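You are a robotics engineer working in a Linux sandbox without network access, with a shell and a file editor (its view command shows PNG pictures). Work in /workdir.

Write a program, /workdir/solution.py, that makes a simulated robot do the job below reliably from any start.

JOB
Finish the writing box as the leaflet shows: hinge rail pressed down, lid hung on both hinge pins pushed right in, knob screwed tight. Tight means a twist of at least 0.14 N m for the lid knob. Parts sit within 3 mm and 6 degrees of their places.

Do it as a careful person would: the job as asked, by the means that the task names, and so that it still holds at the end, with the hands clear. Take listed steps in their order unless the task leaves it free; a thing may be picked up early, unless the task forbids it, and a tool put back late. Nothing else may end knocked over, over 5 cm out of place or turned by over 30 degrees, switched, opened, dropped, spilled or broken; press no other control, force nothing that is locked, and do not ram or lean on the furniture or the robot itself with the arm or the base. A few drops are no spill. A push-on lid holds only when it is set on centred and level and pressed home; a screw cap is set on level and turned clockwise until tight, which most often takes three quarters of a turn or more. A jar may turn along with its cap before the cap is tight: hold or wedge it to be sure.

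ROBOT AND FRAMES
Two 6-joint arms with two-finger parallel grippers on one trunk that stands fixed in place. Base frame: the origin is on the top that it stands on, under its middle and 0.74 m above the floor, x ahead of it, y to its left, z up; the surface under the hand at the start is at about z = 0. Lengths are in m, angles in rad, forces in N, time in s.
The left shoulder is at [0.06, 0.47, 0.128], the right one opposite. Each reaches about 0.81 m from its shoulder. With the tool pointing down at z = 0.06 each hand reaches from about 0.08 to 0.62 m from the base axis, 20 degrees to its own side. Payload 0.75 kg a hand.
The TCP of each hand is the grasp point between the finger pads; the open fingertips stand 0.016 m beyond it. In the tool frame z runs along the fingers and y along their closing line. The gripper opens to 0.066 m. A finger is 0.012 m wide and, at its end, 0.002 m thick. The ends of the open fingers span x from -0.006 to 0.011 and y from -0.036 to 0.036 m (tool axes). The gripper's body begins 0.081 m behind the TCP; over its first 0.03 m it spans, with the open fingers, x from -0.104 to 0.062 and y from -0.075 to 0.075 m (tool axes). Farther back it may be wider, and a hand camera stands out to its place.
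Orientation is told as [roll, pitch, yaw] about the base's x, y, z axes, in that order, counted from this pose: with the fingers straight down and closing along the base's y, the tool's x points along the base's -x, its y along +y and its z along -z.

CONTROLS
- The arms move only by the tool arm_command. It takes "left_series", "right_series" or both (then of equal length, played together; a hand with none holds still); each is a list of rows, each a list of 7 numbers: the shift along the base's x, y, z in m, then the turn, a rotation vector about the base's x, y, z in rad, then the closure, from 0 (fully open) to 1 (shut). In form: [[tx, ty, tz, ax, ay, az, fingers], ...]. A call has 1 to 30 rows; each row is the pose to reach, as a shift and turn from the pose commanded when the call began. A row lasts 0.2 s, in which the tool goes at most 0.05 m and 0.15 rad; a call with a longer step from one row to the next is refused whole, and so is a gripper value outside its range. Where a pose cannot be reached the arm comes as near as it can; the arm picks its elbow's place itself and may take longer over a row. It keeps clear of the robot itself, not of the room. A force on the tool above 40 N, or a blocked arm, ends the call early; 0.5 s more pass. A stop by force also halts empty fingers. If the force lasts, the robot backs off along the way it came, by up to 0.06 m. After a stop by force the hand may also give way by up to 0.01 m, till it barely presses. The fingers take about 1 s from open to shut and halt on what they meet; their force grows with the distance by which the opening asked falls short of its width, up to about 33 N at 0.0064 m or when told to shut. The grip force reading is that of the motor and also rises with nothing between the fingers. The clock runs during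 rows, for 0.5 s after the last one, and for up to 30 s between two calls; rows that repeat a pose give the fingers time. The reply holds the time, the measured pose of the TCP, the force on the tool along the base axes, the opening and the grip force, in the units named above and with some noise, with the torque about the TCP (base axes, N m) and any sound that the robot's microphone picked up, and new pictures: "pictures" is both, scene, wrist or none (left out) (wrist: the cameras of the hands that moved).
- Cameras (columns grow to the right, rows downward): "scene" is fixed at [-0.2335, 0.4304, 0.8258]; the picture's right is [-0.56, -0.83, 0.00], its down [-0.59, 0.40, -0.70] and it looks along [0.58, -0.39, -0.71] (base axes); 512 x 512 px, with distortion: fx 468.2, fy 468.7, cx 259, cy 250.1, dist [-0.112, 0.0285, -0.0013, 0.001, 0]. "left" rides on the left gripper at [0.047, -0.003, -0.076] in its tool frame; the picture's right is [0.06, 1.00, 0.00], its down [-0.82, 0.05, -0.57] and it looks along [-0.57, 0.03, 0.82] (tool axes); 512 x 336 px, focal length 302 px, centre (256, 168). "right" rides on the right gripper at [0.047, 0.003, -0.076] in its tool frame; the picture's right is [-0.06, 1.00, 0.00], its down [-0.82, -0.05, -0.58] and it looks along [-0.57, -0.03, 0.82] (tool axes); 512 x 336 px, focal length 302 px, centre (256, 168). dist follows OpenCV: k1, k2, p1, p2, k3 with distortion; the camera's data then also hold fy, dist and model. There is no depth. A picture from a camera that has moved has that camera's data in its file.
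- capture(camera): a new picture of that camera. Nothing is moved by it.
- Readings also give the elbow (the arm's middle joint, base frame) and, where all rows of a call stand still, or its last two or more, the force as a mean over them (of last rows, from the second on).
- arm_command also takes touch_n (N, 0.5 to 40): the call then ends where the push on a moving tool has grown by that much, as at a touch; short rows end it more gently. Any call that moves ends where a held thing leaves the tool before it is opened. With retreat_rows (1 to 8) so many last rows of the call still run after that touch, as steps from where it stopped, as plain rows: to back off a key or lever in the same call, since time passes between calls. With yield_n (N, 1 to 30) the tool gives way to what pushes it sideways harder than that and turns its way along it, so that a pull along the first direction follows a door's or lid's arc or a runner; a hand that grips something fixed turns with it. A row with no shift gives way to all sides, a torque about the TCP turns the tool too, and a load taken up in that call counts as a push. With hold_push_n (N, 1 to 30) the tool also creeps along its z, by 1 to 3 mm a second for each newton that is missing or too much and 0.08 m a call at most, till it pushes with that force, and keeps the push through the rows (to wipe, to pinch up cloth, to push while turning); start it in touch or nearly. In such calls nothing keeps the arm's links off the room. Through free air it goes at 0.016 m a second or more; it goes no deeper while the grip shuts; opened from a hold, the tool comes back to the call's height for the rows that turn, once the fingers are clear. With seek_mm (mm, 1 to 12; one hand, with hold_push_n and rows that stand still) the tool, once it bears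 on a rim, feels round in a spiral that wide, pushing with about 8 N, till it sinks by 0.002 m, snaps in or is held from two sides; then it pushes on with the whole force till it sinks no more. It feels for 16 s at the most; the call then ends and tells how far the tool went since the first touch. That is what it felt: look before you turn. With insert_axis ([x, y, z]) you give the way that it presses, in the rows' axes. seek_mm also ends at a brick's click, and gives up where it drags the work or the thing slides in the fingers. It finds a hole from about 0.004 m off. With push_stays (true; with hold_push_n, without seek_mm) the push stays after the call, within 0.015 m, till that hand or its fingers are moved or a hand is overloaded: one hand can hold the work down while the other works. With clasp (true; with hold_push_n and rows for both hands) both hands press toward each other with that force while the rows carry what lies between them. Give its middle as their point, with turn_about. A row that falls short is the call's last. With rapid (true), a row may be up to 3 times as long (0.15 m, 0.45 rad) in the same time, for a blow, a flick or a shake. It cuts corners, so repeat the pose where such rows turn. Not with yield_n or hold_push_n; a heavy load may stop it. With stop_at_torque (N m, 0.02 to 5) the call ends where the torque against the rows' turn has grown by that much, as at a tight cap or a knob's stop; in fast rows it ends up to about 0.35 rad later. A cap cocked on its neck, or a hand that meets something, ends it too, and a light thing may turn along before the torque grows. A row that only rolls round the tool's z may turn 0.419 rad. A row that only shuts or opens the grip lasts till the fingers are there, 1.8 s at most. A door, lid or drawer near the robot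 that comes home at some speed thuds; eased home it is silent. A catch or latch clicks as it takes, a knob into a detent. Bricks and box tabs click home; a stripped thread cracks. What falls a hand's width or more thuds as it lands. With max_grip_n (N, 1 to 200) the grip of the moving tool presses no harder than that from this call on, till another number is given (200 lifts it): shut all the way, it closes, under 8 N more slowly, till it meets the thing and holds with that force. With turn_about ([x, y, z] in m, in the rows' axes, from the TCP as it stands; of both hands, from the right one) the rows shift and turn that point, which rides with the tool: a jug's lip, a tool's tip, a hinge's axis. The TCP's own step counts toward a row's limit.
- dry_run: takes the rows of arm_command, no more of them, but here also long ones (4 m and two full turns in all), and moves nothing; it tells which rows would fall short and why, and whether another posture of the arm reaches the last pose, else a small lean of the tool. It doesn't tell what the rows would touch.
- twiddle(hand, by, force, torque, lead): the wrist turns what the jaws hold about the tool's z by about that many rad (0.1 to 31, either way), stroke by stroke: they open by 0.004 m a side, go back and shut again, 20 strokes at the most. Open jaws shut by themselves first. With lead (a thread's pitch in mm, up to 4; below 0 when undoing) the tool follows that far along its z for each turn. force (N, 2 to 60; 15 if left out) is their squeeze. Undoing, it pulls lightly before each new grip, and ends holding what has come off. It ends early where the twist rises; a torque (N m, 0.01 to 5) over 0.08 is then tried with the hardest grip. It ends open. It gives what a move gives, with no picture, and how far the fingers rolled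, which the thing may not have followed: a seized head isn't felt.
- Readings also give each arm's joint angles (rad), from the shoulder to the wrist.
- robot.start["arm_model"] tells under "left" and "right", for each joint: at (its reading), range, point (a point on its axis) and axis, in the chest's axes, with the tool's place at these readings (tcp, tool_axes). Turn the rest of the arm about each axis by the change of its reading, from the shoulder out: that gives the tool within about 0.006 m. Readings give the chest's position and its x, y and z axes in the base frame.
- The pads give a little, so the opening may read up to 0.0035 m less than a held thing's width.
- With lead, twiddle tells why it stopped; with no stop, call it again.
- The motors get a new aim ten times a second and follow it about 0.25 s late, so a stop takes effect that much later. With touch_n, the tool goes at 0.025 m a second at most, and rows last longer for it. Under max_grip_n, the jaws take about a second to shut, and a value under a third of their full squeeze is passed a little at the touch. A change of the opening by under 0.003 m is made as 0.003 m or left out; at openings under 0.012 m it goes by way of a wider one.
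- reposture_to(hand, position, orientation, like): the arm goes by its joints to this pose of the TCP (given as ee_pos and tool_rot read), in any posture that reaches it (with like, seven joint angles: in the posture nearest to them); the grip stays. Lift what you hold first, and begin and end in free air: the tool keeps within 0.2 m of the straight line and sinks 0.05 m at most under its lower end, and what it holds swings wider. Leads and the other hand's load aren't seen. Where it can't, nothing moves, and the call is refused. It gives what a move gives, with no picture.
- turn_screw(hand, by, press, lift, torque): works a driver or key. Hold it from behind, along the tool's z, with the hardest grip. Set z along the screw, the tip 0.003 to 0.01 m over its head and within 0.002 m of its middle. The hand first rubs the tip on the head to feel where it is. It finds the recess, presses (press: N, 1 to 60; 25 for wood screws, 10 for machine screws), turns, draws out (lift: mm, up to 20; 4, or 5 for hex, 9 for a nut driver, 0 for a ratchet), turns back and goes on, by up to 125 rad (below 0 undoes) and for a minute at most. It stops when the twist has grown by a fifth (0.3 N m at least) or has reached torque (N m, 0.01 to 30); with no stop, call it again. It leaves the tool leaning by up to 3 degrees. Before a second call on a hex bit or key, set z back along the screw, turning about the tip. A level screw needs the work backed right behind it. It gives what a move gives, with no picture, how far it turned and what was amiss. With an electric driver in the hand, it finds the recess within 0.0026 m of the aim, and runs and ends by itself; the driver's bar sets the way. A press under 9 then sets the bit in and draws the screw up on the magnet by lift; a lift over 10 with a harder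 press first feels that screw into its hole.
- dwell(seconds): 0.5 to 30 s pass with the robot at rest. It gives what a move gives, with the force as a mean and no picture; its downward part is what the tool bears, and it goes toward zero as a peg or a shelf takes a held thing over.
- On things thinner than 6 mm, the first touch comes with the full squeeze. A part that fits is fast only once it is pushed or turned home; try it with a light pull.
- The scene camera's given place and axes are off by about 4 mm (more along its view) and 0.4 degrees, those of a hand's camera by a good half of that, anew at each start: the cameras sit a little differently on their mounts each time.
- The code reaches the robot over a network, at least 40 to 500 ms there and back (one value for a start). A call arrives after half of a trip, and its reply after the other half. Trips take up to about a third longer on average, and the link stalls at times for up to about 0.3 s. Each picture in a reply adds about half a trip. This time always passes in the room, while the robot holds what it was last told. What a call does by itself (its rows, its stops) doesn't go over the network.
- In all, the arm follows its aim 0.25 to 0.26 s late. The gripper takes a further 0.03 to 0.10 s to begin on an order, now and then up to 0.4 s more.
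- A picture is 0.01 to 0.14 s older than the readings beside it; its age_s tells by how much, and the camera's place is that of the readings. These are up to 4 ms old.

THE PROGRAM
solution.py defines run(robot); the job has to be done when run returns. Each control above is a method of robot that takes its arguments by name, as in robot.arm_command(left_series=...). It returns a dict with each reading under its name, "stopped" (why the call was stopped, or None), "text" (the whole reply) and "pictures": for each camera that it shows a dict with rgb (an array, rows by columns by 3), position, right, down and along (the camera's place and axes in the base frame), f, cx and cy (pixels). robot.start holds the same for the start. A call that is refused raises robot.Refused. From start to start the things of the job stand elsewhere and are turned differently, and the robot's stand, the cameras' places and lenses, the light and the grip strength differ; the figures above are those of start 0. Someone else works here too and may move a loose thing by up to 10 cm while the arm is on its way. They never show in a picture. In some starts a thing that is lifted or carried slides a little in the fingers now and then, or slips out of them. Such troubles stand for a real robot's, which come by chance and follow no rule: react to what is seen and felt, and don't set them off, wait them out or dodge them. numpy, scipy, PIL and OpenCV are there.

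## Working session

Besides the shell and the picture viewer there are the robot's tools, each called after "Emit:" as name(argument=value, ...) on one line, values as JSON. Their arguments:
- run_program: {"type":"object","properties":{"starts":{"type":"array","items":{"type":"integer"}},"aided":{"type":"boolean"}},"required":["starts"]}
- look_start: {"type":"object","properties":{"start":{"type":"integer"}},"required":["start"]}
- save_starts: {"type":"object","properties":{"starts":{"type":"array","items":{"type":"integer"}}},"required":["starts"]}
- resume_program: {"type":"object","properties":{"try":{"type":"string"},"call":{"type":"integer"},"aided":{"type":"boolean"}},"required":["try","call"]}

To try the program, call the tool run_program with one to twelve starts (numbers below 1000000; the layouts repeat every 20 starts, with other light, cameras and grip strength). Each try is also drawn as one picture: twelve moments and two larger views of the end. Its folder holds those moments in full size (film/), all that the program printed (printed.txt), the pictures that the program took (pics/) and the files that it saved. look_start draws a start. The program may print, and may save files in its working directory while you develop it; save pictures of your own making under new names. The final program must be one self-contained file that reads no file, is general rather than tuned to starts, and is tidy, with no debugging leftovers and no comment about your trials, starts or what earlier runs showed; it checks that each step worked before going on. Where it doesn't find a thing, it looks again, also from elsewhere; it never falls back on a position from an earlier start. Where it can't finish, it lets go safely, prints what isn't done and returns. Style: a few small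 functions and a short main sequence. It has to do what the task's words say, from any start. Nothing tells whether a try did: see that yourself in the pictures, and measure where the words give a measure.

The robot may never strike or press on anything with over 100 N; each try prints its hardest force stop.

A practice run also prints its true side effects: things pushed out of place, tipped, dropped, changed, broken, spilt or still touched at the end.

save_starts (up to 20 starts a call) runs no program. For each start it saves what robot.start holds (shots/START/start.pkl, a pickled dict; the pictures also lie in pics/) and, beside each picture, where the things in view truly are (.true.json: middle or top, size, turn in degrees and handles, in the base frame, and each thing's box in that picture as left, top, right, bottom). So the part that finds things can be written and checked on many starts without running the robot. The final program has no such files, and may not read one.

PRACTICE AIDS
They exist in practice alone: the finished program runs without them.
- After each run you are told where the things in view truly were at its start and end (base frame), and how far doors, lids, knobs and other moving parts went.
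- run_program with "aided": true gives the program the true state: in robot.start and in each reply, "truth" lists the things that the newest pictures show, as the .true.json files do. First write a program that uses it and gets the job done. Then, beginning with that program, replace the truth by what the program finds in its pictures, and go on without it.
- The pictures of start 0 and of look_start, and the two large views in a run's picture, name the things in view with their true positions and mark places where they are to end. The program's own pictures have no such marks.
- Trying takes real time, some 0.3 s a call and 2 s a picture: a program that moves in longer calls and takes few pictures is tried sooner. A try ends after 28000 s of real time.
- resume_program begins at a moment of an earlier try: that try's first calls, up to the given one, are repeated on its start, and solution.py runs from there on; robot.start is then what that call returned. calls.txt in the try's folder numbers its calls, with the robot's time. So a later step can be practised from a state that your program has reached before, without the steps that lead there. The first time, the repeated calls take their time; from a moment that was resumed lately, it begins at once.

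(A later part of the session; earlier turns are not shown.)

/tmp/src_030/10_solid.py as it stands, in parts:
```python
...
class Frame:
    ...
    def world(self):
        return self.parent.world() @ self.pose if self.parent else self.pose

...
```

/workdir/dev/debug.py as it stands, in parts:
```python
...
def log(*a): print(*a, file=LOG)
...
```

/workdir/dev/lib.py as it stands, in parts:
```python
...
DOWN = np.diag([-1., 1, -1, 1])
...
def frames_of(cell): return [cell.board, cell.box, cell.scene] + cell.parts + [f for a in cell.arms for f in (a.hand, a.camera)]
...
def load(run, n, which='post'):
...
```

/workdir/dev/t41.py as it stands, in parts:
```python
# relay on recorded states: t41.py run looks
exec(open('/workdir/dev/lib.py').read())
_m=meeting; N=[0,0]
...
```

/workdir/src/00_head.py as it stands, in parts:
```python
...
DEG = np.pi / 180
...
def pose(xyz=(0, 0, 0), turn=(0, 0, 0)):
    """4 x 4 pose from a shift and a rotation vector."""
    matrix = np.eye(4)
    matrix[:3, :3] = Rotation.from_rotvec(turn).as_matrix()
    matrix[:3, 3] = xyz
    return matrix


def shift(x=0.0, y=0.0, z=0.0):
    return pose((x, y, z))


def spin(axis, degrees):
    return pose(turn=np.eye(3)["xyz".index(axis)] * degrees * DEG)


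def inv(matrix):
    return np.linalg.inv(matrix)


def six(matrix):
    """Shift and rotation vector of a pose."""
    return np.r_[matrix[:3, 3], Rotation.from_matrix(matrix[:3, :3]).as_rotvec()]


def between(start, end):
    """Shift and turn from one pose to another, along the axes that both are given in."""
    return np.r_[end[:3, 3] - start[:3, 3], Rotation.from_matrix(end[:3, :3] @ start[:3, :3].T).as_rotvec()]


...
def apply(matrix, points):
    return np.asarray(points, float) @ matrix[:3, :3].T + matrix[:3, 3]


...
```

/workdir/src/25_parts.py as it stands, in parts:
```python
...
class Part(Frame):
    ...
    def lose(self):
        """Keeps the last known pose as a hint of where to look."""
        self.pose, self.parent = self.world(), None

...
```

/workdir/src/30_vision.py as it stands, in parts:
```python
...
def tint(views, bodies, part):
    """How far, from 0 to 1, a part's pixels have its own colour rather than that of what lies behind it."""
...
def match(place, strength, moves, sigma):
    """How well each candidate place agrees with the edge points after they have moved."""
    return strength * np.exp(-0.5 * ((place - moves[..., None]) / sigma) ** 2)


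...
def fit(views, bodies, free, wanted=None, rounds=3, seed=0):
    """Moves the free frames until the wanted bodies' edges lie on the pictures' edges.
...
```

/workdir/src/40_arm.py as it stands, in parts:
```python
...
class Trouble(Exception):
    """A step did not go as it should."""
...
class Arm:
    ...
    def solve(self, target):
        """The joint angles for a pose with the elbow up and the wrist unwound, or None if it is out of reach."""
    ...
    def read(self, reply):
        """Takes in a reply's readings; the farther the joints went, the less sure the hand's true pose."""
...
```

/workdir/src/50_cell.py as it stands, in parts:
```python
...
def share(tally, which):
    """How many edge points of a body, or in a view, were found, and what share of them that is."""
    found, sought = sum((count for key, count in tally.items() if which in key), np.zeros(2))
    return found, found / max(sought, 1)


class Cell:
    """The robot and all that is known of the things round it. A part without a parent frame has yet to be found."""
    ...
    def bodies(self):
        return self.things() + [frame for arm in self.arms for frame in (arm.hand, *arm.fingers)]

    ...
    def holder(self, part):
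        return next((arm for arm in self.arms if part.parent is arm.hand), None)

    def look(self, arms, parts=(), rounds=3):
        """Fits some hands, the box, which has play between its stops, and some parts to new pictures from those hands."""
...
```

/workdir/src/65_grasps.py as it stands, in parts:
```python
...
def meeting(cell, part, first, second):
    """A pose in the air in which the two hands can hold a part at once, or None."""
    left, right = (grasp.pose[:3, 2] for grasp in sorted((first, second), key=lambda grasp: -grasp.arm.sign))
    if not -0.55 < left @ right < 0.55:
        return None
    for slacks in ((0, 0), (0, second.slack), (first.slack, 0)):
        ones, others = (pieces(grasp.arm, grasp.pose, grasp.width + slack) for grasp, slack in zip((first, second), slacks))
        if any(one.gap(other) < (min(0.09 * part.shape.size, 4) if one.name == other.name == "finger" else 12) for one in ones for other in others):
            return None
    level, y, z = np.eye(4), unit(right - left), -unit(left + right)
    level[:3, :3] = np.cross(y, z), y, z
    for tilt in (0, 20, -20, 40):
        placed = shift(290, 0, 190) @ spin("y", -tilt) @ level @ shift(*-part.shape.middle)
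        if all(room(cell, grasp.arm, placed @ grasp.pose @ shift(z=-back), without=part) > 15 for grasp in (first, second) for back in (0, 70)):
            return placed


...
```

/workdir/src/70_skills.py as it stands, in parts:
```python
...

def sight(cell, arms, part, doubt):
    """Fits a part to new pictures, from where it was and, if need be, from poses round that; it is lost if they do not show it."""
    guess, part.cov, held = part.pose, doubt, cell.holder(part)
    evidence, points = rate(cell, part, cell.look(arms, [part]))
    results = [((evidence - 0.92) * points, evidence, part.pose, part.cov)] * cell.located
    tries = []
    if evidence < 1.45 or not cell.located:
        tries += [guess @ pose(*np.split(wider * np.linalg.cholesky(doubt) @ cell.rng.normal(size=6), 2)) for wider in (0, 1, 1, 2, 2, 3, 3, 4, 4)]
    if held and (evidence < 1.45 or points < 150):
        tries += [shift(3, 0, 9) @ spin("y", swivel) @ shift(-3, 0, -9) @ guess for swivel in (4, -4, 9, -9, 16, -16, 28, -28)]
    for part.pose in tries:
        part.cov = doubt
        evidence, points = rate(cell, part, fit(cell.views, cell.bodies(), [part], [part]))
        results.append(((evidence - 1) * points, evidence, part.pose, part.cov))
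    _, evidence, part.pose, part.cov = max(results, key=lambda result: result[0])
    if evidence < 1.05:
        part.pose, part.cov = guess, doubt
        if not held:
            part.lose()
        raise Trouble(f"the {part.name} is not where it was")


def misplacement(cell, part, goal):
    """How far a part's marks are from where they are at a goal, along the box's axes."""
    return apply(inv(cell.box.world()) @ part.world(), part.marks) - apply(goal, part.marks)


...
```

```bash
cd /workdir; cat > /tmp/j5.py <<'E'
exec(open('/workdir/dev/lib.py').read())
cell=Cell(Fake); fr=frames_of(cell)
for a in cell.arms: a.limits=a.limits+(-3,3)
for run in sorted(glob.glob('/workdir/runs/03[0-3]_*')+glob.glob('/workdir/runs/028_*')):
    for f in sorted(glob.glob(run+'/L*.pkl')):
        d=pickle.load(open(f,'rb'))
        for a in cell.arms:
            T=d['post']['frames'][fr.index(a.hand)][0]; j=a.solve(T)
            if j is not None and j[4]<0.45: print(f[14:],a.side,j,T[:3,3].round(),T[:3,2],[p.name for p in cell.parts if d['post']['frames'][fr.index(p)][2] in (fr.index(cell.left.hand),fr.index(cell.right.hand))])
E
OMP_NUM_THREADS=1 timeout 550 python3 /tmp/j5.py
```

```text
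031_start1/L121.pkl left [ 1.02  0.19  2.01  1.28  0.4  -1.58] [256.  11. 110.] [ 0.04 -0.78 -0.63] ['knob']
031_start1/L122.pkl left [ 1.02  0.21  2.02  1.36  0.39 -1.66] [255.   9.  99.] [ 0.04 -0.78 -0.63] ['knob']
033_start10/L098.pkl left [0.97 0.06 1.94 1.27 0.36 2.49] [294.  10. 198.] [ 0.18 -0.85 -0.49] ['left pin']
033_start10/L099.pkl left [0.97 0.06 1.94 1.28 0.36 2.49] [293.  10. 199.] [ 0.18 -0.85 -0.49] ['left pin']
033_start10/L099.pkl right [ 0.96 -0.1   2.12  1.31  0.39  2.63] [262. -53. 204.] [ 0.15  0.86 -0.49] ['left pin']
033_start10/L100.pkl left [0.97 0.06 1.94 1.27 0.36 2.49] [293.  10. 199.] [ 0.17 -0.85 -0.49] ['left pin']
033_start10/L100.pkl right [1.01 0.   2.08 1.52 0.31 2.47] [266. -24. 188.] [ 0.18  0.86 -0.47] ['left pin']
033_start15/L144.pkl right [ 1.13  0.03  1.98 -0.06  0.08 -0.92] [278.  -4. 203.] [ 0.37  0.79 -0.49] ['knob']
033_start15/L145.pkl left [ 1.13 -0.15  2.1  -0.23  0.16 -2.35] [263.  52. 220.] [ 0.39 -0.76 -0.51] ['knob']
033_start15/L145.pkl right [ 1.14  0.03  1.98 -0.15  0.07 -0.83] [278.  -5. 201.] [ 0.38  0.79 -0.49] ['knob']
033_start15/L146.pkl left [ 1.14 -0.03  2.03 -0.51  0.1  -2.07] [274.  23. 206.] [ 0.4  -0.77 -0.49] ['knob']
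033_start15/L146.pkl right [ 1.14  0.03  1.98 -0.16  0.07 -0.82] [278.  -5. 201.] [ 0.38  0.79 -0.49] ['knob']
033_start8/L033.pkl right [ 1.14  0.    1.92 -0.49  0.24 -1.89] [292. -16. 216.] [ 0.45  0.71 -0.54] ['partition']
033_start8/L034.pkl left [ 1.22 -0.14  2.03 -0.67  0.34 -2.21] [257.  46. 230.] [ 0.47 -0.69 -0.55] ['partition']
033_start8/L034.pkl right [ 1.14  0.    1.93 -0.48  0.24 -1.89] [291. -17. 216.] [ 0.45  0.71 -0.54] ['partition']
033_start8/L035.pkl left [ 1.21 -0.03  1.98 -0.73  0.29 -2.14] [271.  24. 211.] [ 0.47 -0.69 -0.55] ['partition']
033_start8/L035.pkl right [ 1.14  0.    1.93 -0.49  0.24 -1.89] [291. -17. 216.] [ 0.45  0.71 -0.54] ['partition']
033_start8/L069.pkl left [ 1.12  0.04  1.91  0.18  0.44 -2.72] [260.  25. 173.] [ 0.23 -0.66 -0.72] ['hinge rail']
033_start8/L070.pkl left [ 1.12  0.03  1.91  0.19  0.43 -2.73] [260.  25. 173.] [ 0.23 -0.66 -0.72] ['hinge rail']
033_start8/L071.pkl left [ 1.12  0.03  1.91  0.19  0.43 -2.73] [260.  25. 173.] [ 0.23 -0.66 -0.72] ['hinge rail']
```

```bash
cd /workdir; cat > /tmp/j6.py <<'E'
exec(open('/workdir/dev/lib.py').read())
cell=Cell(Fake); a=cell.left; a.limits=a.limits+(-3,3)
for x,z in ((290,190),(290,230),(330,190),(330,230),(370,190),(370,230),(250,190)):
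  for tilt in (-20,0,20):
    out=[]
    for half in (30,45,55,61):
      for back in (0,70):
        T=shift(x,0,z)@spin('y',-tilt)@spin('x',-half)@DOWN@shift(z=-back-10); j=a.solve(T)
        out.append('   none  ' if j is None else '%4.1f %4.2f'%(j[3],j[4]))
    print(x,z,tilt,' | '.join(out))
E
OMP_NUM_THREADS=1 timeout 550 python3 /tmp/j6.py
```

```text
290 190 -20  0.6 1.30 |  0.6 1.48 |  0.9 1.02 |  0.8 1.18 |  1.1 0.89 |  1.1 1.03 |  1.3 0.84 |  1.2 0.98
290 190 0  0.3 1.03 |  0.3 1.20 |  0.7 0.74 |  0.6 0.89 |  1.0 0.62 |  1.0 0.76 |  1.3 0.60 |  1.2 0.73
290 190 20 -0.1 0.77 | -0.1 0.92 |  0.3 0.44 |  0.3 0.57 |  1.0 0.33 |  0.9 0.44 |  1.5 0.37 |  1.3 0.46
290 230 -20  0.6 1.41 |  0.6 1.61 |  0.8 1.10 |  0.8 1.27 |  1.0 0.94 |  1.0 1.10 |  1.2 0.87 |  1.2 1.03
290 230 0  0.3 1.16 |  0.3 1.33 |  0.6 0.85 |  0.6 1.00 |  0.9 0.70 |  0.9 0.84 |  1.1 0.65 |  1.1 0.79
290 230 20 -0.1 0.90 | -0.1 1.06 |  0.3 0.56 |  0.2 0.69 |  0.7 0.41 |  0.7 0.53 |  1.2 0.40 |  1.1 0.51
330 190 -20  0.6 1.39 |  0.6 1.58 |  0.9 1.10 |  0.8 1.25 |  1.1 0.96 |  1.1 1.11 |  1.3 0.91 |  1.2 1.05
330 190 0  0.3 1.09 |  0.3 1.26 |  0.7 0.81 |  0.7 0.95 |  1.0 0.70 |  1.0 0.84 |  1.3 0.68 |  1.2 0.81
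330 190 20 -0.0 0.79 | -0.0 0.93 |  0.4 0.49 |  0.4 0.61 |  1.0 0.41 |  0.9 0.52 |  1.4 0.45 |  1.3 0.55
330 230 -20  0.6 1.50 |  0.6 1.72 |  0.8 1.18 |  0.8 1.34 |  1.0 1.02 |  1.0 1.17 |  1.2 0.95 |  1.1 1.10
330 230 0  0.3 1.22 |  0.3 1.39 |  0.6 0.91 |  0.6 1.06 |  0.9 0.77 |  0.9 0.91 |  1.1 0.73 |  1.1 0.86
330 230 20 -0.0 0.92 | -0.0 1.07 |  0.4 0.61 |  0.3 0.73 |  0.8 0.49 |  0.8 0.60 |  1.2 0.48 |  1.1 0.60
370 190 -20  0.6 1.49 |  0.6 1.70 |  0.8 1.18 |  0.8 1.33 |  1.1 1.04 |  1.0 1.18 |  1.2 0.98 |  1.2 1.11
370 190 0  0.4 1.17 |  0.4 1.33 |  0.7 0.89 |  0.7 1.02 |  1.0 0.78 |  1.0 0.91 |  1.2 0.76 |  1.2 0.88
370 190 20  0.0 0.83 |  0.0 0.96 |  0.5 0.55 |  0.5 0.66 |  1.0 0.49 |  1.0 0.59 |  1.3 0.52 |  1.3 0.62
370 230 -20  0.6 1.63 |    none   |  0.8 1.27 |  0.8 1.42 |  1.0 1.10 |  1.0 1.24 |  1.1 1.02 |  1.1 1.16
370 230 0  0.3 1.30 |  0.4 1.47 |  0.6 0.99 |  0.6 1.13 |  0.9 0.85 |  0.9 0.98 |  1.1 0.81 |  1.1 0.93
370 230 20  0.0 0.96 |  0.0 1.09 |  0.4 0.66 |  0.4 0.78 |  0.9 0.56 |  0.8 0.67 |  1.1 0.56 |  1.1 0.67
250 190 -20  0.6 1.22 |  0.6 1.41 |  0.9 0.94 |  0.8 1.11 |  1.1 0.81 |  1.1 0.96 |  1.4 0.76 |  1.3 0.90
250 190 0  0.3 0.98 |  0.3 1.15 |  0.6 0.67 |  0.6 0.83 |  1.0 0.54 |  0.9 0.68 |  1.3 0.52 |  1.2 0.65
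250 190 20 -0.2 0.77 | -0.2 0.93 |  0.2 0.40 |  0.1 0.54 |  0.9 0.24 |  0.7 0.36 |  1.6 0.27 |  1.3 0.35
```

```bash
cd /workdir; sed -i 's/for tilt in (0, 20, -20, 40):/for tilt in (0, -20, 15, -35):/; s/placed = shift(290, 0, 190) @ spin("y", -tilt)/placed = shift(310, 0, 190) @ spin("y", -tilt)/' src/65_grasps.py; sleep 420; wc -l /tmp/t40?.txt; cat /tmp/t40?.txt | awk '{o=$8; n=$10; if ($6=="LOST" || n>o+0.8 || n>3) print}' | cut -c1-160 | head -70
```

```text
   554 /tmp/t40a.txt
   473 /tmp/t40b.txt
  1027 total
031_start1 100 knob lie 1 LOST old 51.2 new 50.9 first 0.09 66 best 0.13 n 10 t 1.3 [-2. -0. -9.]  yaw -175.0 tilt 0
031_start1 117 knob held 1 ok old 3.6 new 3.4 first 1.42 74 best 1.44 n 18 t 1.8 [  -8. -105.  -75.]  yaw -20.0 tilt 95
033_start10 49 hinge_rail lie 1 LOST old 91.8 new 93.9 first 0.07 231 best 0.21 n 10 t 1.6 [-4.  0.  0.]  yaw -86.0 tilt 0
033_start10 58 hinge_rail held 1 ok old 3.5 new 3.5 first 1.61 279 best 1.61 n 1 t 0.5 [   1. -121. -132.]  yaw 90.0 tilt 84
033_start10 61 hinge_rail held 1 ok old 3.6 new 5.2 first 1.94 104 best 1.94 n 9 t 1.6 [-174.   -2.    0.]  yaw 92.0 tilt 174
033_start10 62 hinge_rail held 1 ok old 4.3 new 3.7 first 1.75 106 best 1.76 n 9 t 1.3 [-175.   -3.    1.]  yaw 92.0 tilt 174
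033_start10 63 hinge_rail held 1 ok old 3.7 new 3.7 first 1.86 157 best 1.86 n 1 t 0.2 [-175.   -3.    1.]  yaw 92.0 tilt 174
033_start10 64 hinge_rail held 1 ok old 4.3 new 4.3 first 1.67 192 best 1.67 n 1 t 0.8 [  -1. -104.  145.]  yaw 90.0 tilt 74
033_start10 98 left_pin held 1 ok old 3.0 new 3.9 first 1.74 73 best 1.75 n 9 t 1.2 [ 16. -80.  88.]  yaw 90.0 tilt 127
033_start10 145 knob lie 1 LOST old 0.7 new 0.7 first 0.00 5 best 0.28 n 10 t 0.8 [ -38. -176.    0.]  yaw 103.0 tilt 180
033_start10 152 knob lie 1 LOST old 0.6 new 0.6 first 0.00 5 best 0.26 n 10 t 0.7 [ 93. 154.  -0.]  yaw 103.0 tilt 180
033_start10 159 knob lie 1 LOST old 2.0 new 0.5 first 0.99 102 best 1.00 n 10 t 1.8 [141. 112.  -1.]  yaw 103.0 tilt 180
033_start12 99 left_pin held 2 ok old 0.6 new 12.4 first 1.73 19 best 1.79 n 9 t 1.3 [28. -0.  1.]  yaw -179.0 tilt 90
033_start12 108 right_pin held 2 ok old 0.5 new 1.4 first 1.63 79 best 1.63 n 9 t 1.8 [  0.   5. 179.]  yaw -177.0 tilt 89
033_start12 110 right_pin held 2 ok old 0.7 new 1.9 first 1.79 30 best 1.79 n 9 t 1.2 [ -0.   6. 180.]  yaw 179.0 tilt 90
033_start15 66 left_pin eng 2 LOST old 98.9 new 97.3 first 0.52 49 best 0.52 n 10 t 1.1 [-1.  0.  1.]  yaw -50.0 tilt 87
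033_start15 68 right_pin lie 1 ok old 2.5 new 3.8 first 1.33 56 best 1.50 n 10 t 0.5 [  1.  -1. 179.]  yaw 180.0 tilt 90
033_start15 77 right_pin held 1 ok old 3.0 new 14.5 first 1.60 13 best 1.60 n 9 t 0.4 [-29. 146. -12.]  yaw -21.0 tilt 129
033_start15 78 right_pin held 1 ok old 3.7 new 3.8 first 1.60 26 best 1.61 n 9 t 0.7 [-49. 134. -38.]  yaw -21.0 tilt 128
033_start15 79 right_pin held 1 ok old 3.6 new 3.9 first 1.51 32 best 1.51 n 9 t 0.4 [-49. 134. -39.]  yaw -21.0 tilt 128
033_start15 80 right_pin held 1 ok old 1.1 new 4.1 first 1.55 16 best 1.63 n 9 t 1.0 [-45. -15. -29.]  yaw 89.0 tilt 128
033_start15 81 right_pin held 1 ok old 3.7 new 3.3 first 1.62 58 best 1.62 n 9 t 0.9 [-45. -14. -29.]  yaw 89.0 tilt 128
033_start15 143 knob held 1 ok old 3.8 new 3.7 first 1.78 78 best 1.78 n 9 t 0.8 [147. -58.  54.]  yaw -88.0 tilt 141
033_start16 101 left_pin held 2 ok old 0.5 new 1.4 first 1.81 23 best 1.83 n 9 t 1.1 [4. 0. 0.]  yaw 1.0 tilt 91
033_start16 120 right_pin held 1 ok old 3.7 new 4.7 first 1.72 35 best 1.79 n 9 t 0.7 [-75.   4.  44.]  yaw 80.0 tilt 138
033_start16 121 right_pin held 1 ok old 4.7 new 5.4 first 1.66 67 best 1.81 n 9 t 0.7 [-61.   8.  43.]  yaw 80.0 tilt 138
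033_start16 122 right_pin held 1 ok old 7.0 new 7.0 first 1.84 89 best 1.84 n 9 t 0.6 [-61.   9.  48.]  yaw 80.0 tilt 138
033_start16 136 right_pin held 2 ok old 0.6 new 1.5 first 1.70 26 best 1.70 n 9 t 1.2 [  0.   6. 179.]  yaw 180.0 tilt 90
028_start0 35 lid lie 1 LOST old 58.9 new 59.1 first 0.37 315 best 0.45 n 10 t 1.3 [ -0.  -0. 176.]  yaw 87.0 tilt 4
028_start0 58 left_pin held 2 ok old 2.7 new 12.8 first 1.77 16 best 1.77 n 9 t 1.8 [28. -0.  0.]  yaw 3.0 tilt 91
028_start18 73 knob lie 1 LOST old 72.1 new 72.7 first 0.00 5 best 0.09 n 10 t 0.8 [ 0.  2. 28.]  yaw -8.0 tilt 0
028_start5 17 partition held 2 ok old 24.3 new 19.8 first 1.22 254 best 1.39 n 18 t 4.6 [-4.  4.  1.]  yaw -91.0 tilt 6
028_start5 18 partition held 2 ok old 17.6 new 17.7 first 1.26 261 best 1.40 n 18 t 3.4 [ 0. 12.  1.]  yaw -92.0 tilt 13
028_start5 19 partition held 2 ok old 17.8 new 18.7 first 1.00 264 best 1.73 n 18 t 3.7 [ 4. 11.  1.]  yaw -91.0 tilt 12
028_start5 20 partition held 2 ok old 16.3 new 17.4 first 1.38 264 best 1.59 n 18 t 3.6 [ 1. 10.  1.]  yaw -92.0 tilt 12
028_start5 21 partition held 2 ok old 18.4 new 18.5 first 1.48 266 best 1.48 n 1 t 0.7 [ 0.  2. -0.]  yaw -93.0 tilt 8
028_start5 22 partition held 2 ok old 18.6 new 18.4 first 1.53 255 best 1.53 n 1 t 0.7 [-0.  1.  0.]  yaw -92.0 tilt 6
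028_start5 23 partition held 2 ok old 18.1 new 18.2 first 1.68 248 best 1.68 n 1 t 0.7 [-0.  0.  0.]  yaw -92.0 tilt 0
028_start5 24 partition held 2 ok old 19.4 new 18.4 first 1.92 178 best 1.92 n 1 t 0.8 [ 1. -2.  1.]  yaw -92.0 tilt 3
028_start5 25 partition held 2 ok old 19.8 new 19.7 first 1.96 171 best 1.96 n 1 t 0.8 [ 0. -3.  1.]  yaw -92.0 tilt 3
028_start5 26 partition eng 2 ok old 19.4 new 19.3 first 1.97 208 best 1.97 n 1 t 0.7 [ 1. -3. -0.]  yaw -92.0 tilt 3
028_start5 27 partition eng 1 ok old 18.6 new 18.6 first 1.96 119 best 1.96 n 1 t 0.4 [ 1. -3. -0.]  yaw -92.0 tilt 3
028_start5 28 partition eng 1 ok old 19.2 new 19.2 first 1.81 131 best 1.81 n 1 t 0.5 [ 1. -3. -0.]  yaw -92.0 tilt 3
028_start5 29 partition held 2 ok old 17.3 new 18.9 first 1.83 205 best 1.83 n 1 t 1.2 [ 2. -3. -0.]  yaw -92.0 tilt 3
028_start5 30 partition held 2 ok old 18.3 new 18.3 first 1.89 210 best 1.89 n 1 t 0.7 [ 1. -2.  0.]  yaw -92.0 tilt 3
028_start5 31 partition eng 2 ok old 18.2 new 18.2 first 1.94 224 best 1.94 n 1 t 0.8 [ 1. -2. -0.]  yaw -92.0 tilt 3
028_start5 32 partition eng 1 ok old 18.4 new 18.3 first 1.96 123 best 1.96 n 1 t 0.5 [ 1. -2.  0.]  yaw -92.0 tilt 3
028_start5 33 partition eng 1 ok old 18.7 new 18.7 first 1.77 133 best 1.77 n 1 t 0.5 [ 1. -2.  0.]  yaw -92.0 tilt 3
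028_start5 34 partition held 2 ok old 18.5 new 18.5 first 1.86 210 best 1.86 n 1 t 1.2 [ 1. -2.  0.]  yaw -92.0 tilt 3
028_start5 35 partition held 2 ok old 18.6 new 18.7 first 1.87 210 best 1.87 n 1 t 0.7 [ 1. -2. -0.]  yaw -92.0 tilt 3
028_start5 36 partition held 2 ok old 18.1 new 18.2 first 1.88 214 best 1.88 n 1 t 0.6 [ 1. -2.  0.]  yaw -92.0 tilt 3
028_start5 37 partition held 2 ok old 18.6 new 18.6 first 1.86 210 best 1.86 n 1 t 0.9 [ 2. -2.  0.]  yaw -92.0 tilt 3
028_start5 38 partition held 2 ok old 18.3 new 18.3 first 1.89 208 best 1.89 n 1 t 0.8 [ 2. -2.  0.]  yaw -92.0 tilt 3
028_start5 39 partition held 2 ok old 18.3 new 18.3 first 1.87 208 best 1.87 n 1 t 0.8 [ 1. -2. -0.]  yaw -92.0 tilt 3
028_start5 40 partition held 2 ok old 18.7 new 18.7 first 1.85 212 best 1.85 n 1 t 0.6 [ 1. -2.  0.]  yaw -92.0 tilt 3
028_start5 41 partition held 2 ok old 18.6 new 18.6 first 1.88 209 best 1.88 n 1 t 0.7 [ 1. -2.  0.]  yaw -92.0 tilt 3
028_start5 42 partition held 2 ok old 18.3 new 18.2 first 1.86 210 best 1.86 n 1 t 0.8 [ 1. -2.  0.]  yaw -92.0 tilt 3
028_start5 43 partition held 2 ok old 18.4 new 18.4 first 1.88 208 best 1.88 n 1 t 0.8 [ 1. -2. -0.]  yaw -92.0 tilt 3
028_start5 44 partition eng 2 ok old 18.2 new 18.2 first 1.96 222 best 1.96 n 1 t 0.6 [ 1. -2. -0.]  yaw -92.0 tilt 3
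028_start7 49 left_pin held 2 ok old 1.4 new 3.4 first 1.77 28 best 1.77 n 9 t 1.8 [8. 0. 1.]  yaw 4.0 tilt 91
028_start9 20 partition held 2 ok old 3.8 new 3.9 first 1.62 191 best 1.62 n 1 t 0.5 [-0.  1.  1.]  yaw -90.0 tilt 3
030_start17 23 partition lie 1 LOST old 15.2 new 17.5 first 0.39 155 best 0.96 n 10 t 1.2 [-41.  -8.   3.]  yaw -90.0 tilt 0
030_start17 30 partition lie 1 LOST old 12.8 new 14.7 first 0.56 162 best 1.03 n 10 t 1.2 [-40.  -8.   3.]  yaw -90.0 tilt 0
030_start17 38 partition lie 1 ok old 0.7 new 1.8 first 1.43 166 best 1.53 n 10 t 0.9 [ 1. -1.  0.]  yaw -90.0 tilt 0
030_start3 26 partition held 1 ok old 5.6 new 5.6 first 1.78 94 best 1.78 n 9 t 0.9 [-45.  16.  -7.]  yaw -91.0 tilt 132
030_start3 27 partition held 1 ok old 6.6 new 6.5 first 1.56 119 best 1.56 n 9 t 0.7 [-45.  17.  -7.]  yaw -91.0 tilt 132
030_start9 25 partition held 1 ok old 3.3 new 3.3 first 1.67 88 best 1.87 n 9 t 0.8 [111. -88.  36.]  yaw 11.0 tilt 46
030_start9 29 partition held 1 ok old 5.5 new 5.7 first 1.90 81 best 1.90 n 9 t 0.7 [ -24.  -38. -102.]  yaw 168.0 tilt 143
030_start9 30 partition held 1 ok old 6.1 new 6.2 first 1.55 131 best 1.55 n 9 t 0.6 [ -24.  -38. -102.]  yaw 168.0 tilt 143
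```

```bash
cd /workdir; cat > dev/t42.py <<'E'
# all hypotheses of sights of held things: t42.py runs names  -> pickle
exec(open('/workdir/dev/lib.py').read())
import re
EV=[]
def rate(cell, part, tally):
    found, portion = share(tally, part); t=tint(cell.views, cell.bodies(), part)
    EV.append((found,portion,t,apply(inv(cell.board.pose)@part.world(),part.shape.middle),apply(inv(cell.board.pose)@part.world(),part.marks),part.pose))
    return (portion + t, found / portion) if found > 5 else (0, 5)
OUT=[]
for run in sorted(sum((glob.glob('/workdir/runs/'+a) for a in sys.argv[1].split(',')),[])):
    L=open(run+'/log.txt').read().split('\n')
    for i,l in enumerate(L):
        m=re.match(r"      (left pin|right pin|knob|pen rest|partition|hinge rail|lid) moved .* est-true \[(.*?)\](.*)",l)
        if not m or not any(k in m[1] for k in sys.argv[2].split(',')): continue
        n=int(next(x for x in L[i::-1] if x.startswith('  look')).split()[1]); err=np.array(m[2].split(),float)
        cell,views,free=load(run,n); p=free[-1]; true=apply(inv(cell.board.pose)@p.world(),p.shape.middle)-err
        if not cell.holder(p): continue
        cell,views,free=load(run,n,'prior'); p=free[-1]; arms=[a for f in free for a in cell.arms if a.hand is f]
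        for a in cell.arms: a.rebias=lambda:None
        cell.view=lambda cam:next(v for v in views if v.frame is cam)
        EV.clear(); guess=p.pose
        try: sight(cell,arms,p,p.cov)
        except Trouble: pass
        OUT.append(dict(run=run[14:],n=n,name=p.name,views=len(views),hyp=[(f,po,t,np.linalg.norm(mid-true),np.linalg.norm(six(inv(guess)@P)[3:])/DEG) for f,po,t,mid,marks,P in EV]))
        pickle.dump(OUT,open(sys.argv[3],'wb'))
E
pkill -f t40.py; export OMP_NUM_THREADS=1 OPENBLAS_NUM_THREADS=1; (timeout 570 python3 dev/t42.py '033_*,031_*' pin /tmp/h1.pkl &  timeout 570 python3 dev/t42.py '028_*,030_*' pin /tmp/h2.pkl; wait)
python3 - <<'E'
import pickle,numpy as np
O=pickle.load(open('/tmp/h1.pkl','rb'))+pickle.load(open('/tmp/h2.pkl','rb')); print(len(O))
for o in O:
    H=np.array(o['hyp']); ev=H[:,1]+H[:,2]; pts=H[:,0]/np.maximum(H[:,1],1e-3)
    sc=(ev-np.r_[0.92,np.ones(len(H)-1)])*pts*(H[:,0]>5); k=sc.argmax(); b=H[:,3].argmin()
    if H[k,3]>H[b,3]+0.9 or H[0,3]>H[b,3]+0.9:
        print(o['run'],o['n'],o['views'],' | '.join('%s%d: f%.0f p%.2f t%.2f e%.1f a%.0f'%(w,j,*H[j]) for w,j in (('first',0),('pick',k),('best',b))))
E
```

```text
169
031_start1 96 2 first0: f63 p0.91 t0.63 e1.7 a1 | pick0: f63 p0.91 t0.63 e1.7 a1 | best2: f64 p0.92 t0.64 e0.7 a4
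033_start10 98 1 first0: f69 p0.94 t0.80 e3.3 a1 | pick1: f80 p0.95 t0.80 e3.9 a1 | best4: f68 p0.94 t0.80 e1.4 a3
033_start10 99 1 first0: f52 p0.99 t0.78 e2.3 a3 | pick0: f52 p0.99 t0.78 e2.3 a3 | best6: f30 p0.55 t0.60 e0.3 a14
033_start10 128 2 first0: f70 p0.82 t0.25 e5.6 a2 | pick6: f77 p0.98 t0.55 e1.8 a2 | best6: f77 p0.98 t0.55 e1.8 a2
033_start10 129 2 first0: f68 p0.77 t0.36 e5.1 a3 | pick14: f72 p0.87 t0.55 e2.5 a14 | best14: f72 p0.87 t0.55 e2.5 a14
033_start10 130 2 first0: f61 p0.71 t0.36 e3.8 a2 | pick12: f74 p0.92 t0.48 e1.9 a7 | best6: f76 p0.88 t0.48 e1.2 a4
033_start12 99 2 first0: f18 p0.92 t0.81 e0.5 a1 | pick7: f21 p0.96 t0.83 e12.4 a28 | best0: f18 p0.92 t0.81 e0.5 a1
033_start12 110 2 first0: f30 p1.00 t0.79 e0.7 a1 | pick1: f35 p1.00 t0.79 e1.9 a4 | best0: f30 p1.00 t0.79 e0.7 a1
033_start15 59 2 first0: f88 p0.96 t0.54 e3.3 a4 | pick6: f98 p0.98 t0.70 e0.7 a12 | best6: f98 p0.98 t0.70 e0.7 a12
033_start15 60 2 first0: f85 p0.88 t0.58 e1.9 a2 | pick2: f94 p0.96 t0.66 e0.1 a8 | best2: f94 p0.96 t0.66 e0.1 a8
033_start15 61 2 first0: f93 p0.92 t0.64 e1.9 a2 | pick0: f93 p0.92 t0.64 e1.9 a2 | best4: f88 p0.93 t0.68 e0.4 a8
033_start15 63 2 first0: f88 p0.92 t0.47 e3.5 a3 | pick13: f109 p0.95 t0.65 e0.4 a13 | best13: f109 p0.95 t0.65 e0.4 a13
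033_start15 64 2 first0: f97 p0.85 t0.40 e4.0 a0 | pick13: f101 p0.93 t0.60 e0.9 a11 | best15: f96 p0.92 t0.61 e0.6 a12
033_start15 65 2 first0: f46 p0.92 t0.41 e9.9 a1 | pick17: f128 p0.95 t0.54 e0.5 a31 | best17: f128 p0.95 t0.54 e0.5 a31
033_start15 77 1 first0: f13 p1.00 t0.60 e5.0 a2 | pick7: f19 p0.94 t0.60 e14.5 a28 | best4: f12 p0.78 t0.76 e2.5 a9
033_start15 79 1 first0: f30 p0.93 t0.58 e3.9 a1 | pick0: f30 p0.93 t0.58 e3.9 a1 | best2: f24 p0.75 t0.59 e2.4 a4
033_start15 80 1 first0: f15 p0.95 t0.60 e3.4 a0 | pick2: f21 p0.96 t0.67 e4.1 a2 | best6: f23 p0.63 t0.39 e2.9 a19
033_start15 81 1 first0: f57 p0.99 t0.64 e3.3 a2 | pick0: f57 p0.99 t0.64 e3.3 a2 | best4: f46 p0.81 t0.64 e1.6 a3
033_start16 101 2 first0: f22 p0.96 t0.84 e0.4 a0 | pick1: f30 p0.96 t0.87 e1.4 a4 | best0: f22 p0.96 t0.84 e0.4 a0
033_start16 120 1 first0: f34 p0.98 t0.74 e3.8 a3 | pick6: f43 p0.99 t0.71 e4.7 a15 | best2: f37 p1.00 t0.73 e1.8 a6
033_start16 121 1 first0: f58 p0.87 t0.79 e2.7 a3 | pick1: f66 p1.00 t0.81 e5.4 a3 | best3: f62 p1.00 t0.80 e2.2 a4
033_start16 122 1 first0: f89 p1.00 t0.84 e7.0 a2 | pick0: f89 p1.00 t0.84 e7.0 a2 | best3: f44 p0.51 t0.53 e5.0 a8
033_start16 124 1 first0: f36 p0.81 t0.80 e4.0 a2 | pick2: f53 p1.00 t0.87 e0.9 a2 | best2: f53 p1.00 t0.87 e0.9 a2
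033_start16 136 2 first0: f26 p1.00 t0.70 e0.6 a1 | pick1: f30 p0.96 t0.71 e1.5 a3 | best2: f30 p0.97 t0.67 e0.6 a2
033_start4 56 2 first0: f12 p0.92 t0.75 e1.1 a1 | pick7: f24 p0.94 t0.84 e12.6 a28 | best0: f12 p0.92 t0.75 e1.1 a1
028_start0 58 2 first0: f16 p1.00 t0.78 e2.3 a0 | pick7: f19 p0.93 t0.81 e12.8 a28 | best2: f17 p0.88 t0.72 e1.8 a3
028_start7 49 2 first0: f27 p0.98 t0.79 e1.4 a1 | pick3: f36 p0.88 t0.71 e3.4 a8 | best0: f27 p0.98 t0.79 e1.4 a1
028_start7 55 2 first0: f102 p0.88 t0.55 e2.7 a4 | pick0: f102 p0.88 t0.55 e2.7 a4 | best11: f93 p0.85 t0.70 e0.4 a2
028_start9 46 2 first0: f21 p0.99 t0.76 e1.8 a0 | pick2: f42 p0.93 t0.54 e0.6 a4 | best2: f42 p0.93 t0.54 e0.6 a4
```

```bash
cd /workdir; python3 - <<'E'
import pickle,numpy as np, itertools
O=pickle.load(open('/tmp/h1.pkl','rb'))+pickle.load(open('/tmp/h2.pkl','rb'))
res=[]
for off,b1,b2,pen,wt in itertools.product((1,1.2,1.35),(0,0.04,0.08),(0,3,6,10),(0,0.3,0.6,1),(1,1.5)):
    E=[]
    for o in O:
        H=np.array(o['hyp']); ev=H[:,1]+H[:,2]+(wt-1)*(H[:,2]-0.6); pts=H[:,0]/np.maximum(H[:,1],1e-3)
        first=np.arange(len(H))==0
        sc=np.where(H[:,0]>5,(ev-off+b1*first)*pts,-5)+b2*first-pen*H[:,4]; E.append(H[sc.argmax(),3])
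    E=np.array(E); res.append((np.sqrt((E**2).mean()),E.mean(),off,b1,b2,pen,wt))
res.sort()
for r in res[:15]: print(np.round(r,3))
print([np.round(r,3) for r in res if r[2:] in ((1,0.08,0,0,1),(1,0,6,0.6,1),(1,0.04,3,0.6,1),(1,0,3,0.6,1))])
E
```

```text
[ 1.454  1.144  1.     0.    10.     0.3    1.5  ]
[ 1.454  1.144  1.     0.    10.     0.6    1.   ]
[ 1.454  1.144  1.     0.04  10.     0.3    1.5  ]
[1.454 1.144 1.    0.08  6.    0.3   1.5  ]
[ 1.459  1.148  1.2    0.    10.     0.     1.   ]
[ 1.459  1.148  1.2    0.    10.     0.3    1.   ]
[ 1.469  1.157  1.     0.    10.     0.3    1.   ]
[ 1.469  1.157  1.     0.04  10.     0.3    1.   ]
[1.469 1.157 1.    0.08  6.    0.3   1.   ]
[ 1.469  1.157  1.     0.08  10.     0.3    1.5  ]
[ 1.473  1.161  1.2    0.04  10.     0.     1.   ]
[ 1.473  1.161  1.2    0.04  10.     0.3    1.   ]
[1.473 1.161 1.2   0.08  6.    0.3   1.   ]
[ 1.476  1.168  1.     0.04  10.     0.6    1.   ]
[1.476 1.168 1.    0.08  6.    0.6   1.   ]
[array([1.506, 1.163, 1.   , 0.   , 6.   , 0.6  , 1.   ]), array([1.52 , 1.174, 1.   , 0.04 , 3.   , 0.6  , 1.   ]), array([1.531, 1.187, 1.   , 0.   , 3.   , 0.6  , 1.   ]), array([2.523, 1.476, 1.   , 0.08 , 0.   , 0.   , 1.   ])]
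```

```bash
cd /workdir; python3 - <<'E'
s=open('src/70_skills.py').read()
old=s[s.index('def sight('):s.index('def misplacement')]
new='''def sight(cell, arms, part, doubt):
    """Fits a part to new pictures, from where it was and, if need be, from poses round that; it is lost if they do not show it."""
    guess, part.cov, held = part.pose, doubt, cell.holder(part)
    evidence, points = rate(cell, part, cell.look(arms, [part]))
    results, tries = [((evidence - 0.96) * points + 8, evidence, part.pose, part.cov)] * cell.located, []
    if evidence < 1.45 or not cell.located:
        tries += [guess @ pose(*np.split(wider * np.linalg.cholesky(doubt) @ cell.rng.normal(size=6), 2)) for wider in (0, 1, 1, 2, 2, 3, 3, 4, 4)]
    if held and (evidence < 1.45 or points < 150):
        tries += [shift(3, 0, 9) @ spin("y", swivel) @ shift(-3, 0, -9) @ guess for swivel in (4, -4, 9, -9, 16, -16, 28, -28)]
    for part.pose in tries:
        part.cov = doubt
        evidence, points = rate(cell, part, fit(cell.views, cell.bodies(), [part], [part]))
        results.append(((evidence - 1) * points - 0.5 * np.linalg.norm(between(guess, part.pose)[3:]) / DEG, evidence, part.pose, part.cov))
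    if not (results := [result for result in results if result[1] > 1.05]):
        part.pose, part.cov = guess, doubt
        if not held:
            part.lose()
        raise Trouble(f"the {part.name} is not where it was")
    *_, part.pose, part.cov = max(results, key=lambda result: result[0])


'''
open('src/70_skills.py','w').write(s.replace(old,new))
E
cat dev/v.py dev/vz.py; python3 dev/v.py /tmp/a.png 033_start10:144 033_start10:145 033_start10:152 033_start10:159; grep -A12 "look 145" runs/033_start10/log.txt | cut -c1-220 | head -8
```

```text
import sys
exec(open('/workdir/dev/lib.py').read())
ims=[];labs=[]
for a in sys.argv[2:]:
    run,n=a.split(':'); 
    cell,views,free=load('/workdir/runs/'+run,int(n))
    for v in views: ims.append(overlay(v,cell.bodies(),sc=1.5,gamma=0.8)); labs.append(a+' '+v.frame.name)
sheet(ims,2,sys.argv[1],labs)
# zoomed overlays round the free part: vz.py out run:n ...
import sys
exec(open('/workdir/dev/lib.py').read())
ims=[];labs=[]
for a in sys.argv[2:]:
    run,n=a.split(':')
    cell,views,free=load('/workdir/runs/'+run,int(n)); p=free[-1]
    for v in views:
        c=v.pixels(p.centre()[None])[0]; h=int(os.environ.get('H',70)); x,y=int(np.clip(c[0]-h,0,v.size[0]-2*h)),int(np.clip(c[1]-h*0.75,0,v.size[1]-1.5*h))
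        ims.append(overlay(v,cell.bodies(),sc=190/h,gamma=0.8,wanted=[p],crop=(x,y,x+2*h,y+1.5*h))); labs.append(a[4:]+' '+v.frame.name)
sheet(ims,4,sys.argv[1],labs)
  look 145 call 821 t 1.2 box [0.16 0.81 0.23]
      right moved [-0.07  0.23 -0.21 -0.11  0.08  0.06] board:114/123 hinge rail:53/75 lid:142/159 left pin:17/18
      knob moved [ 0.  0.  0. -0. -0.  0.] at [ -56.08  -44.62   98.47  -37.5  -175.81    0.22] est-true [ 0.2 -0.1  0.7] yaw 103.0 tilt 180
      REFIT knob at [ -56.08  -44.62   98.47  -37.5  -175.81    0.22] est-true [ 0.2 -0.1  0.7] yaw 103.0 tilt 180 [0.0, 0.0, 0.0, 0.0, 0.0, 0.0, 0.01, 0.28, 0.0, 0.0, 0.0, 0.0]
TROUBLE call 821 the knob is not where it was
checkpoint call823 call 823
search knob
close_views knob
```

View /tmp/a.png

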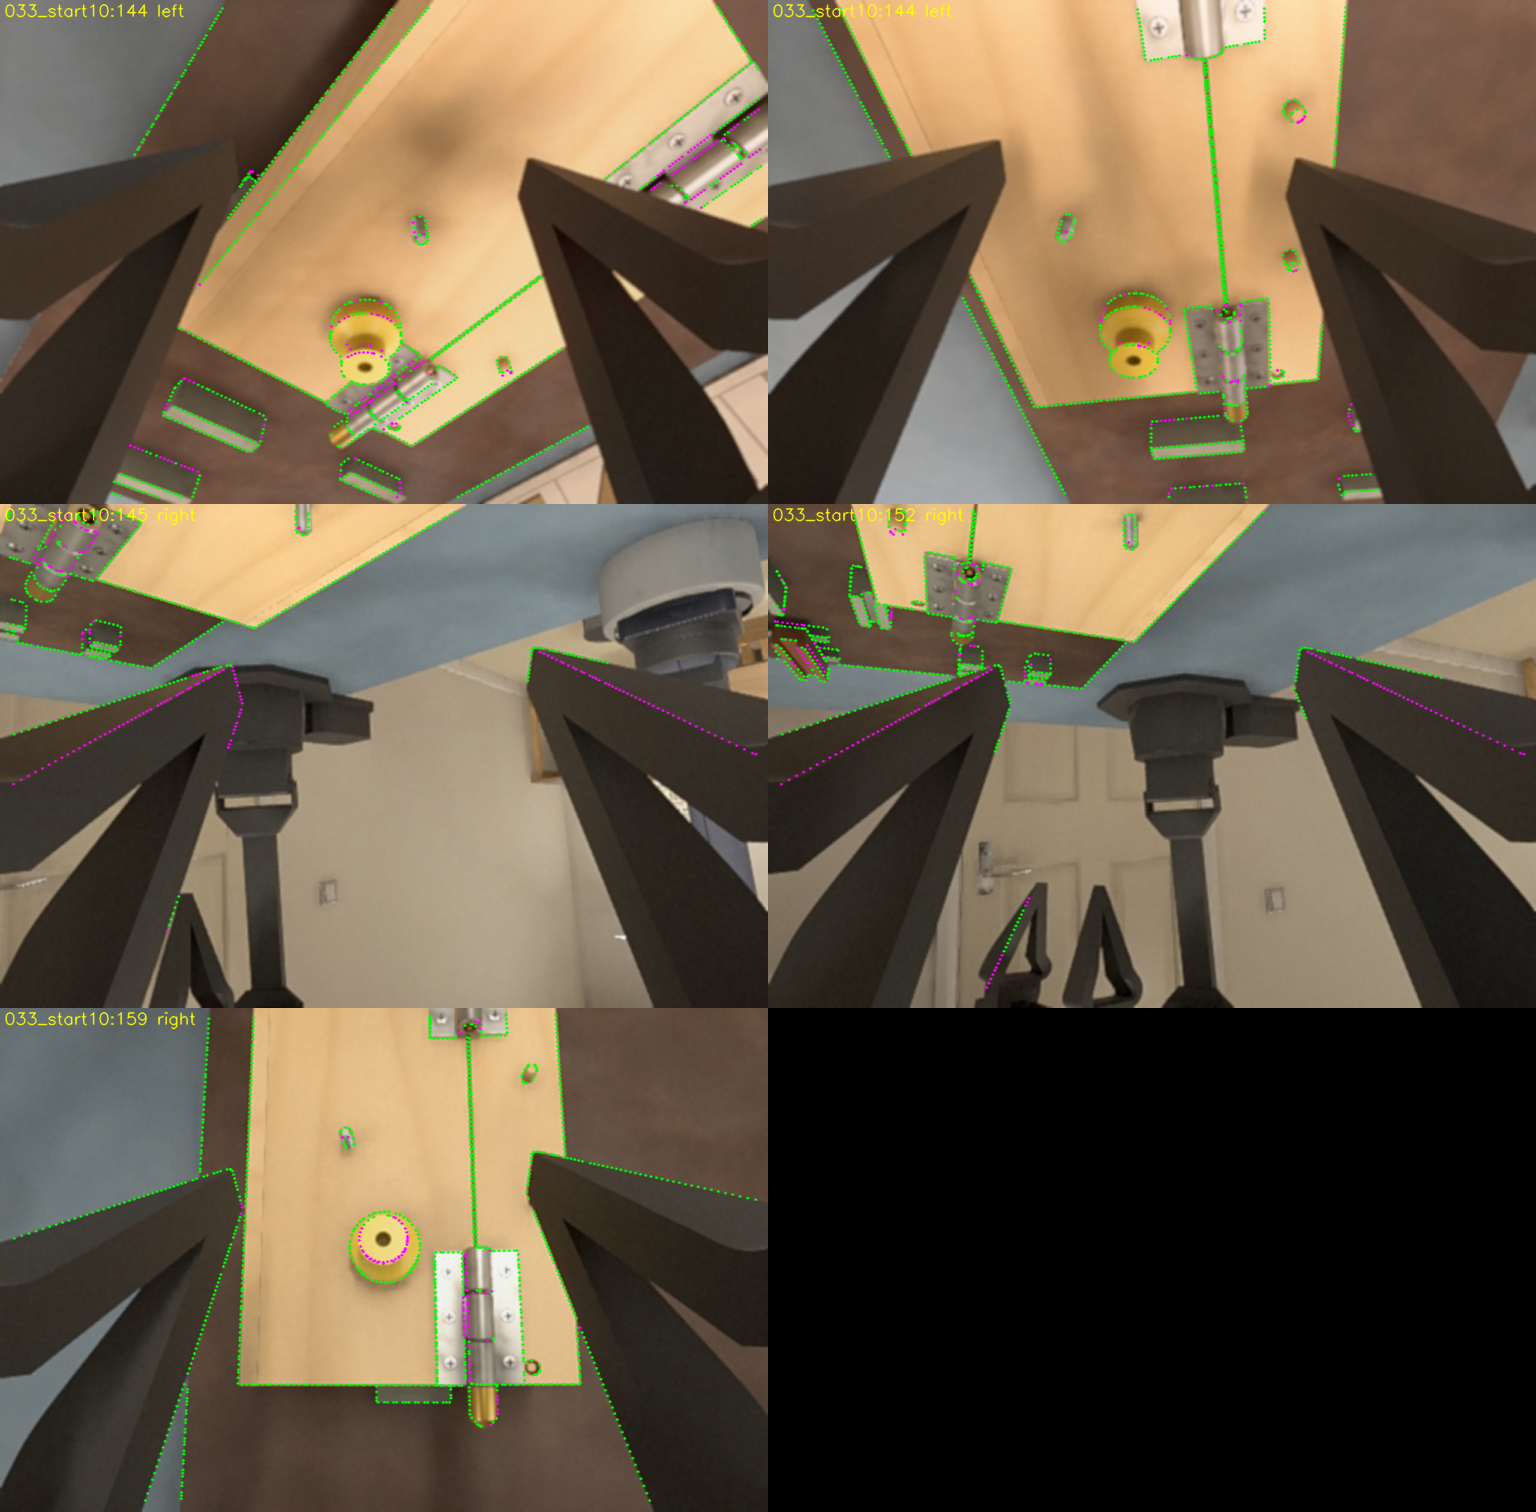

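```bash
cd /workdir; cat /tmp/t40?.txt | awk '$6=="ok" && $10<3.5 && $15<1.42 {print $1,$2,$3,$4,$5,"err",$10,"first",$12,$13,"best",$15}' | sort -k12 -n | head -50; cat /tmp/t40?.txt | awk '$6=="ok"{n[$3" "$4]++; s[$3" "$4]+=$15} END{for(k in n) print k,n[k],s[k]/n[k]}' | sort
```

```text
031_start1 116 knob lie 1 err 1.1 first 1.09 117 best 1.09
033_start12 73 lid lie 1 err 0.6 first 1.01 303 best 1.09
031_start1 115 knob lie 1 err 0.6 first 1.09 104 best 1.10
028_start18 37 lid lie 1 err 1.0 first 1.10 333 best 1.12
033_start12 57 hinge_rail held 1 err 0.3 first 1.12 110 best 1.12
031_start1 53 lid lie 1 err 1.3 first 1.13 345 best 1.14
033_start16 61 lid lie 1 err 1.0 first 1.16 324 best 1.16
033_start10 160 knob lie 1 err 2.1 first 1.17 113 best 1.17
031_start6 38 lid lie 1 err 1.2 first 1.20 324 best 1.20
031_start6 84 knob lie 1 err 0.8 first 1.19 78 best 1.20
028_start2 38 lid lie 1 err 1.6 first 1.21 360 best 1.22
033_start12 74 lid lie 1 err 0.7 first 1.22 317 best 1.22
028_start9 36 lid lie 1 err 1.4 first 1.23 273 best 1.23
033_start12 135 knob lie 1 err 0.6 first 1.21 74 best 1.23
033_start12 66 lid lie 1 err 0.8 first 1.23 309 best 1.23
033_start10 184 pen_rest held 1 err 1.6 first 1.23 148 best 1.24
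028_start18 36 lid lie 1 err 0.9 first 1.24 318 best 1.25
028_start2 37 lid lie 1 err 1.4 first 1.27 413 best 1.28
030_start11 24 partition lie 1 err 0.7 first 1.26 140 best 1.28
028_start0 43 lid lie 1 err 0.2 first 1.29 356 best 1.30
031_start6 87 knob held 1 err 2.6 first 1.22 84 best 1.31
033_start10 182 pen_rest held 1 err 0.8 first 1.30 209 best 1.31
033_start10 57 hinge_rail lie 1 err 1.0 first 1.30 448 best 1.31
031_start6 88 knob held 1 err 2.7 first 1.27 96 best 1.32
030_start9 32 partition held 2 err 0.8 first 1.30 239 best 1.33
030_start9 33 partition held 2 err 0.6 first 1.29 239 best 1.34
030_start9 34 partition held 2 err 0.6 first 1.31 236 best 1.34
030_start9 35 partition held 2 err 0.4 first 1.29 238 best 1.34
030_start9 37 partition held 2 err 0.3 first 1.30 239 best 1.34
033_start10 183 pen_rest held 1 err 1.3 first 1.34 131 best 1.34
033_start12 65 lid lie 1 err 0.8 first 1.34 319 best 1.34
030_start9 36 partition held 2 err 0.2 first 1.33 242 best 1.37
033_start10 161 knob held 1 err 0.7 first 1.32 73 best 1.37
033_start12 136 knob lie 1 err 0.8 first 1.37 98 best 1.37
030_start9 16 partition lie 1 err 0.2 first 1.37 184 best 1.38
028_start9 75 pen_rest held 2 err 1.2 first 1.39 403 best 1.39
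028_start9 76 pen_rest held 2 err 1.0 first 1.38 407 best 1.39
033_start12 24 partition lie 1 err 1.5 first 1.39 114 best 1.39
033_start15 39 lid lie 1 err 0.9 first 1.38 290 best 1.39
028_start9 16 partition lie 1 err 0.2 first 1.39 182 best 1.40
033_start10 130 right_pin held 2 err 1.9 first 1.06 86 best 1.40
033_start10 131 right_pin held 2 err 1.1 first 1.40 87 best 1.40
033_start15 67 right_pin lie 1 err 2.1 first 1.36 39 best 1.40
028_start0 68 right_pin held 2 err 0.5 first 1.38 93 best 1.41
028_start2 82 pen_rest held 2 err 1.1 first 1.40 382 best 1.41
028_start2 83 pen_rest held 2 err 0.7 first 1.39 389 best 1.41
028_start7 29 lid lie 1 err 0.8 first 1.39 290 best 1.41
031_start1 79 left_pin held 2 err 0.8 first 1.40 94 best 1.41
033_start10 129 right_pin held 2 err 2.5 first 1.13 89 best 1.41
hinge_rail eng 14 1.675
hinge_rail held 63 1.65667
hinge_rail lie 40 1.62975
knob eng 41 1.82537
knob held 54 1.67907
knob lie 33 1.70697
left_pin eng 27 1.67444
left_pin held 59 1.60763
left_pin lie 31 1.68516
lid eng 21 1.70048
lid held 92 1.67402
lid lie 31 1.40935
partition eng 25 1.9196
partition held 178 1.64107
partition lie 54 1.58278
pen_rest eng 11 1.68273
pen_rest held 44 1.47523
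pen_rest lie 24 1.56792
right_pin eng 40 1.613
right_pin held 88 1.59534
right_pin lie 60 1.6915
```

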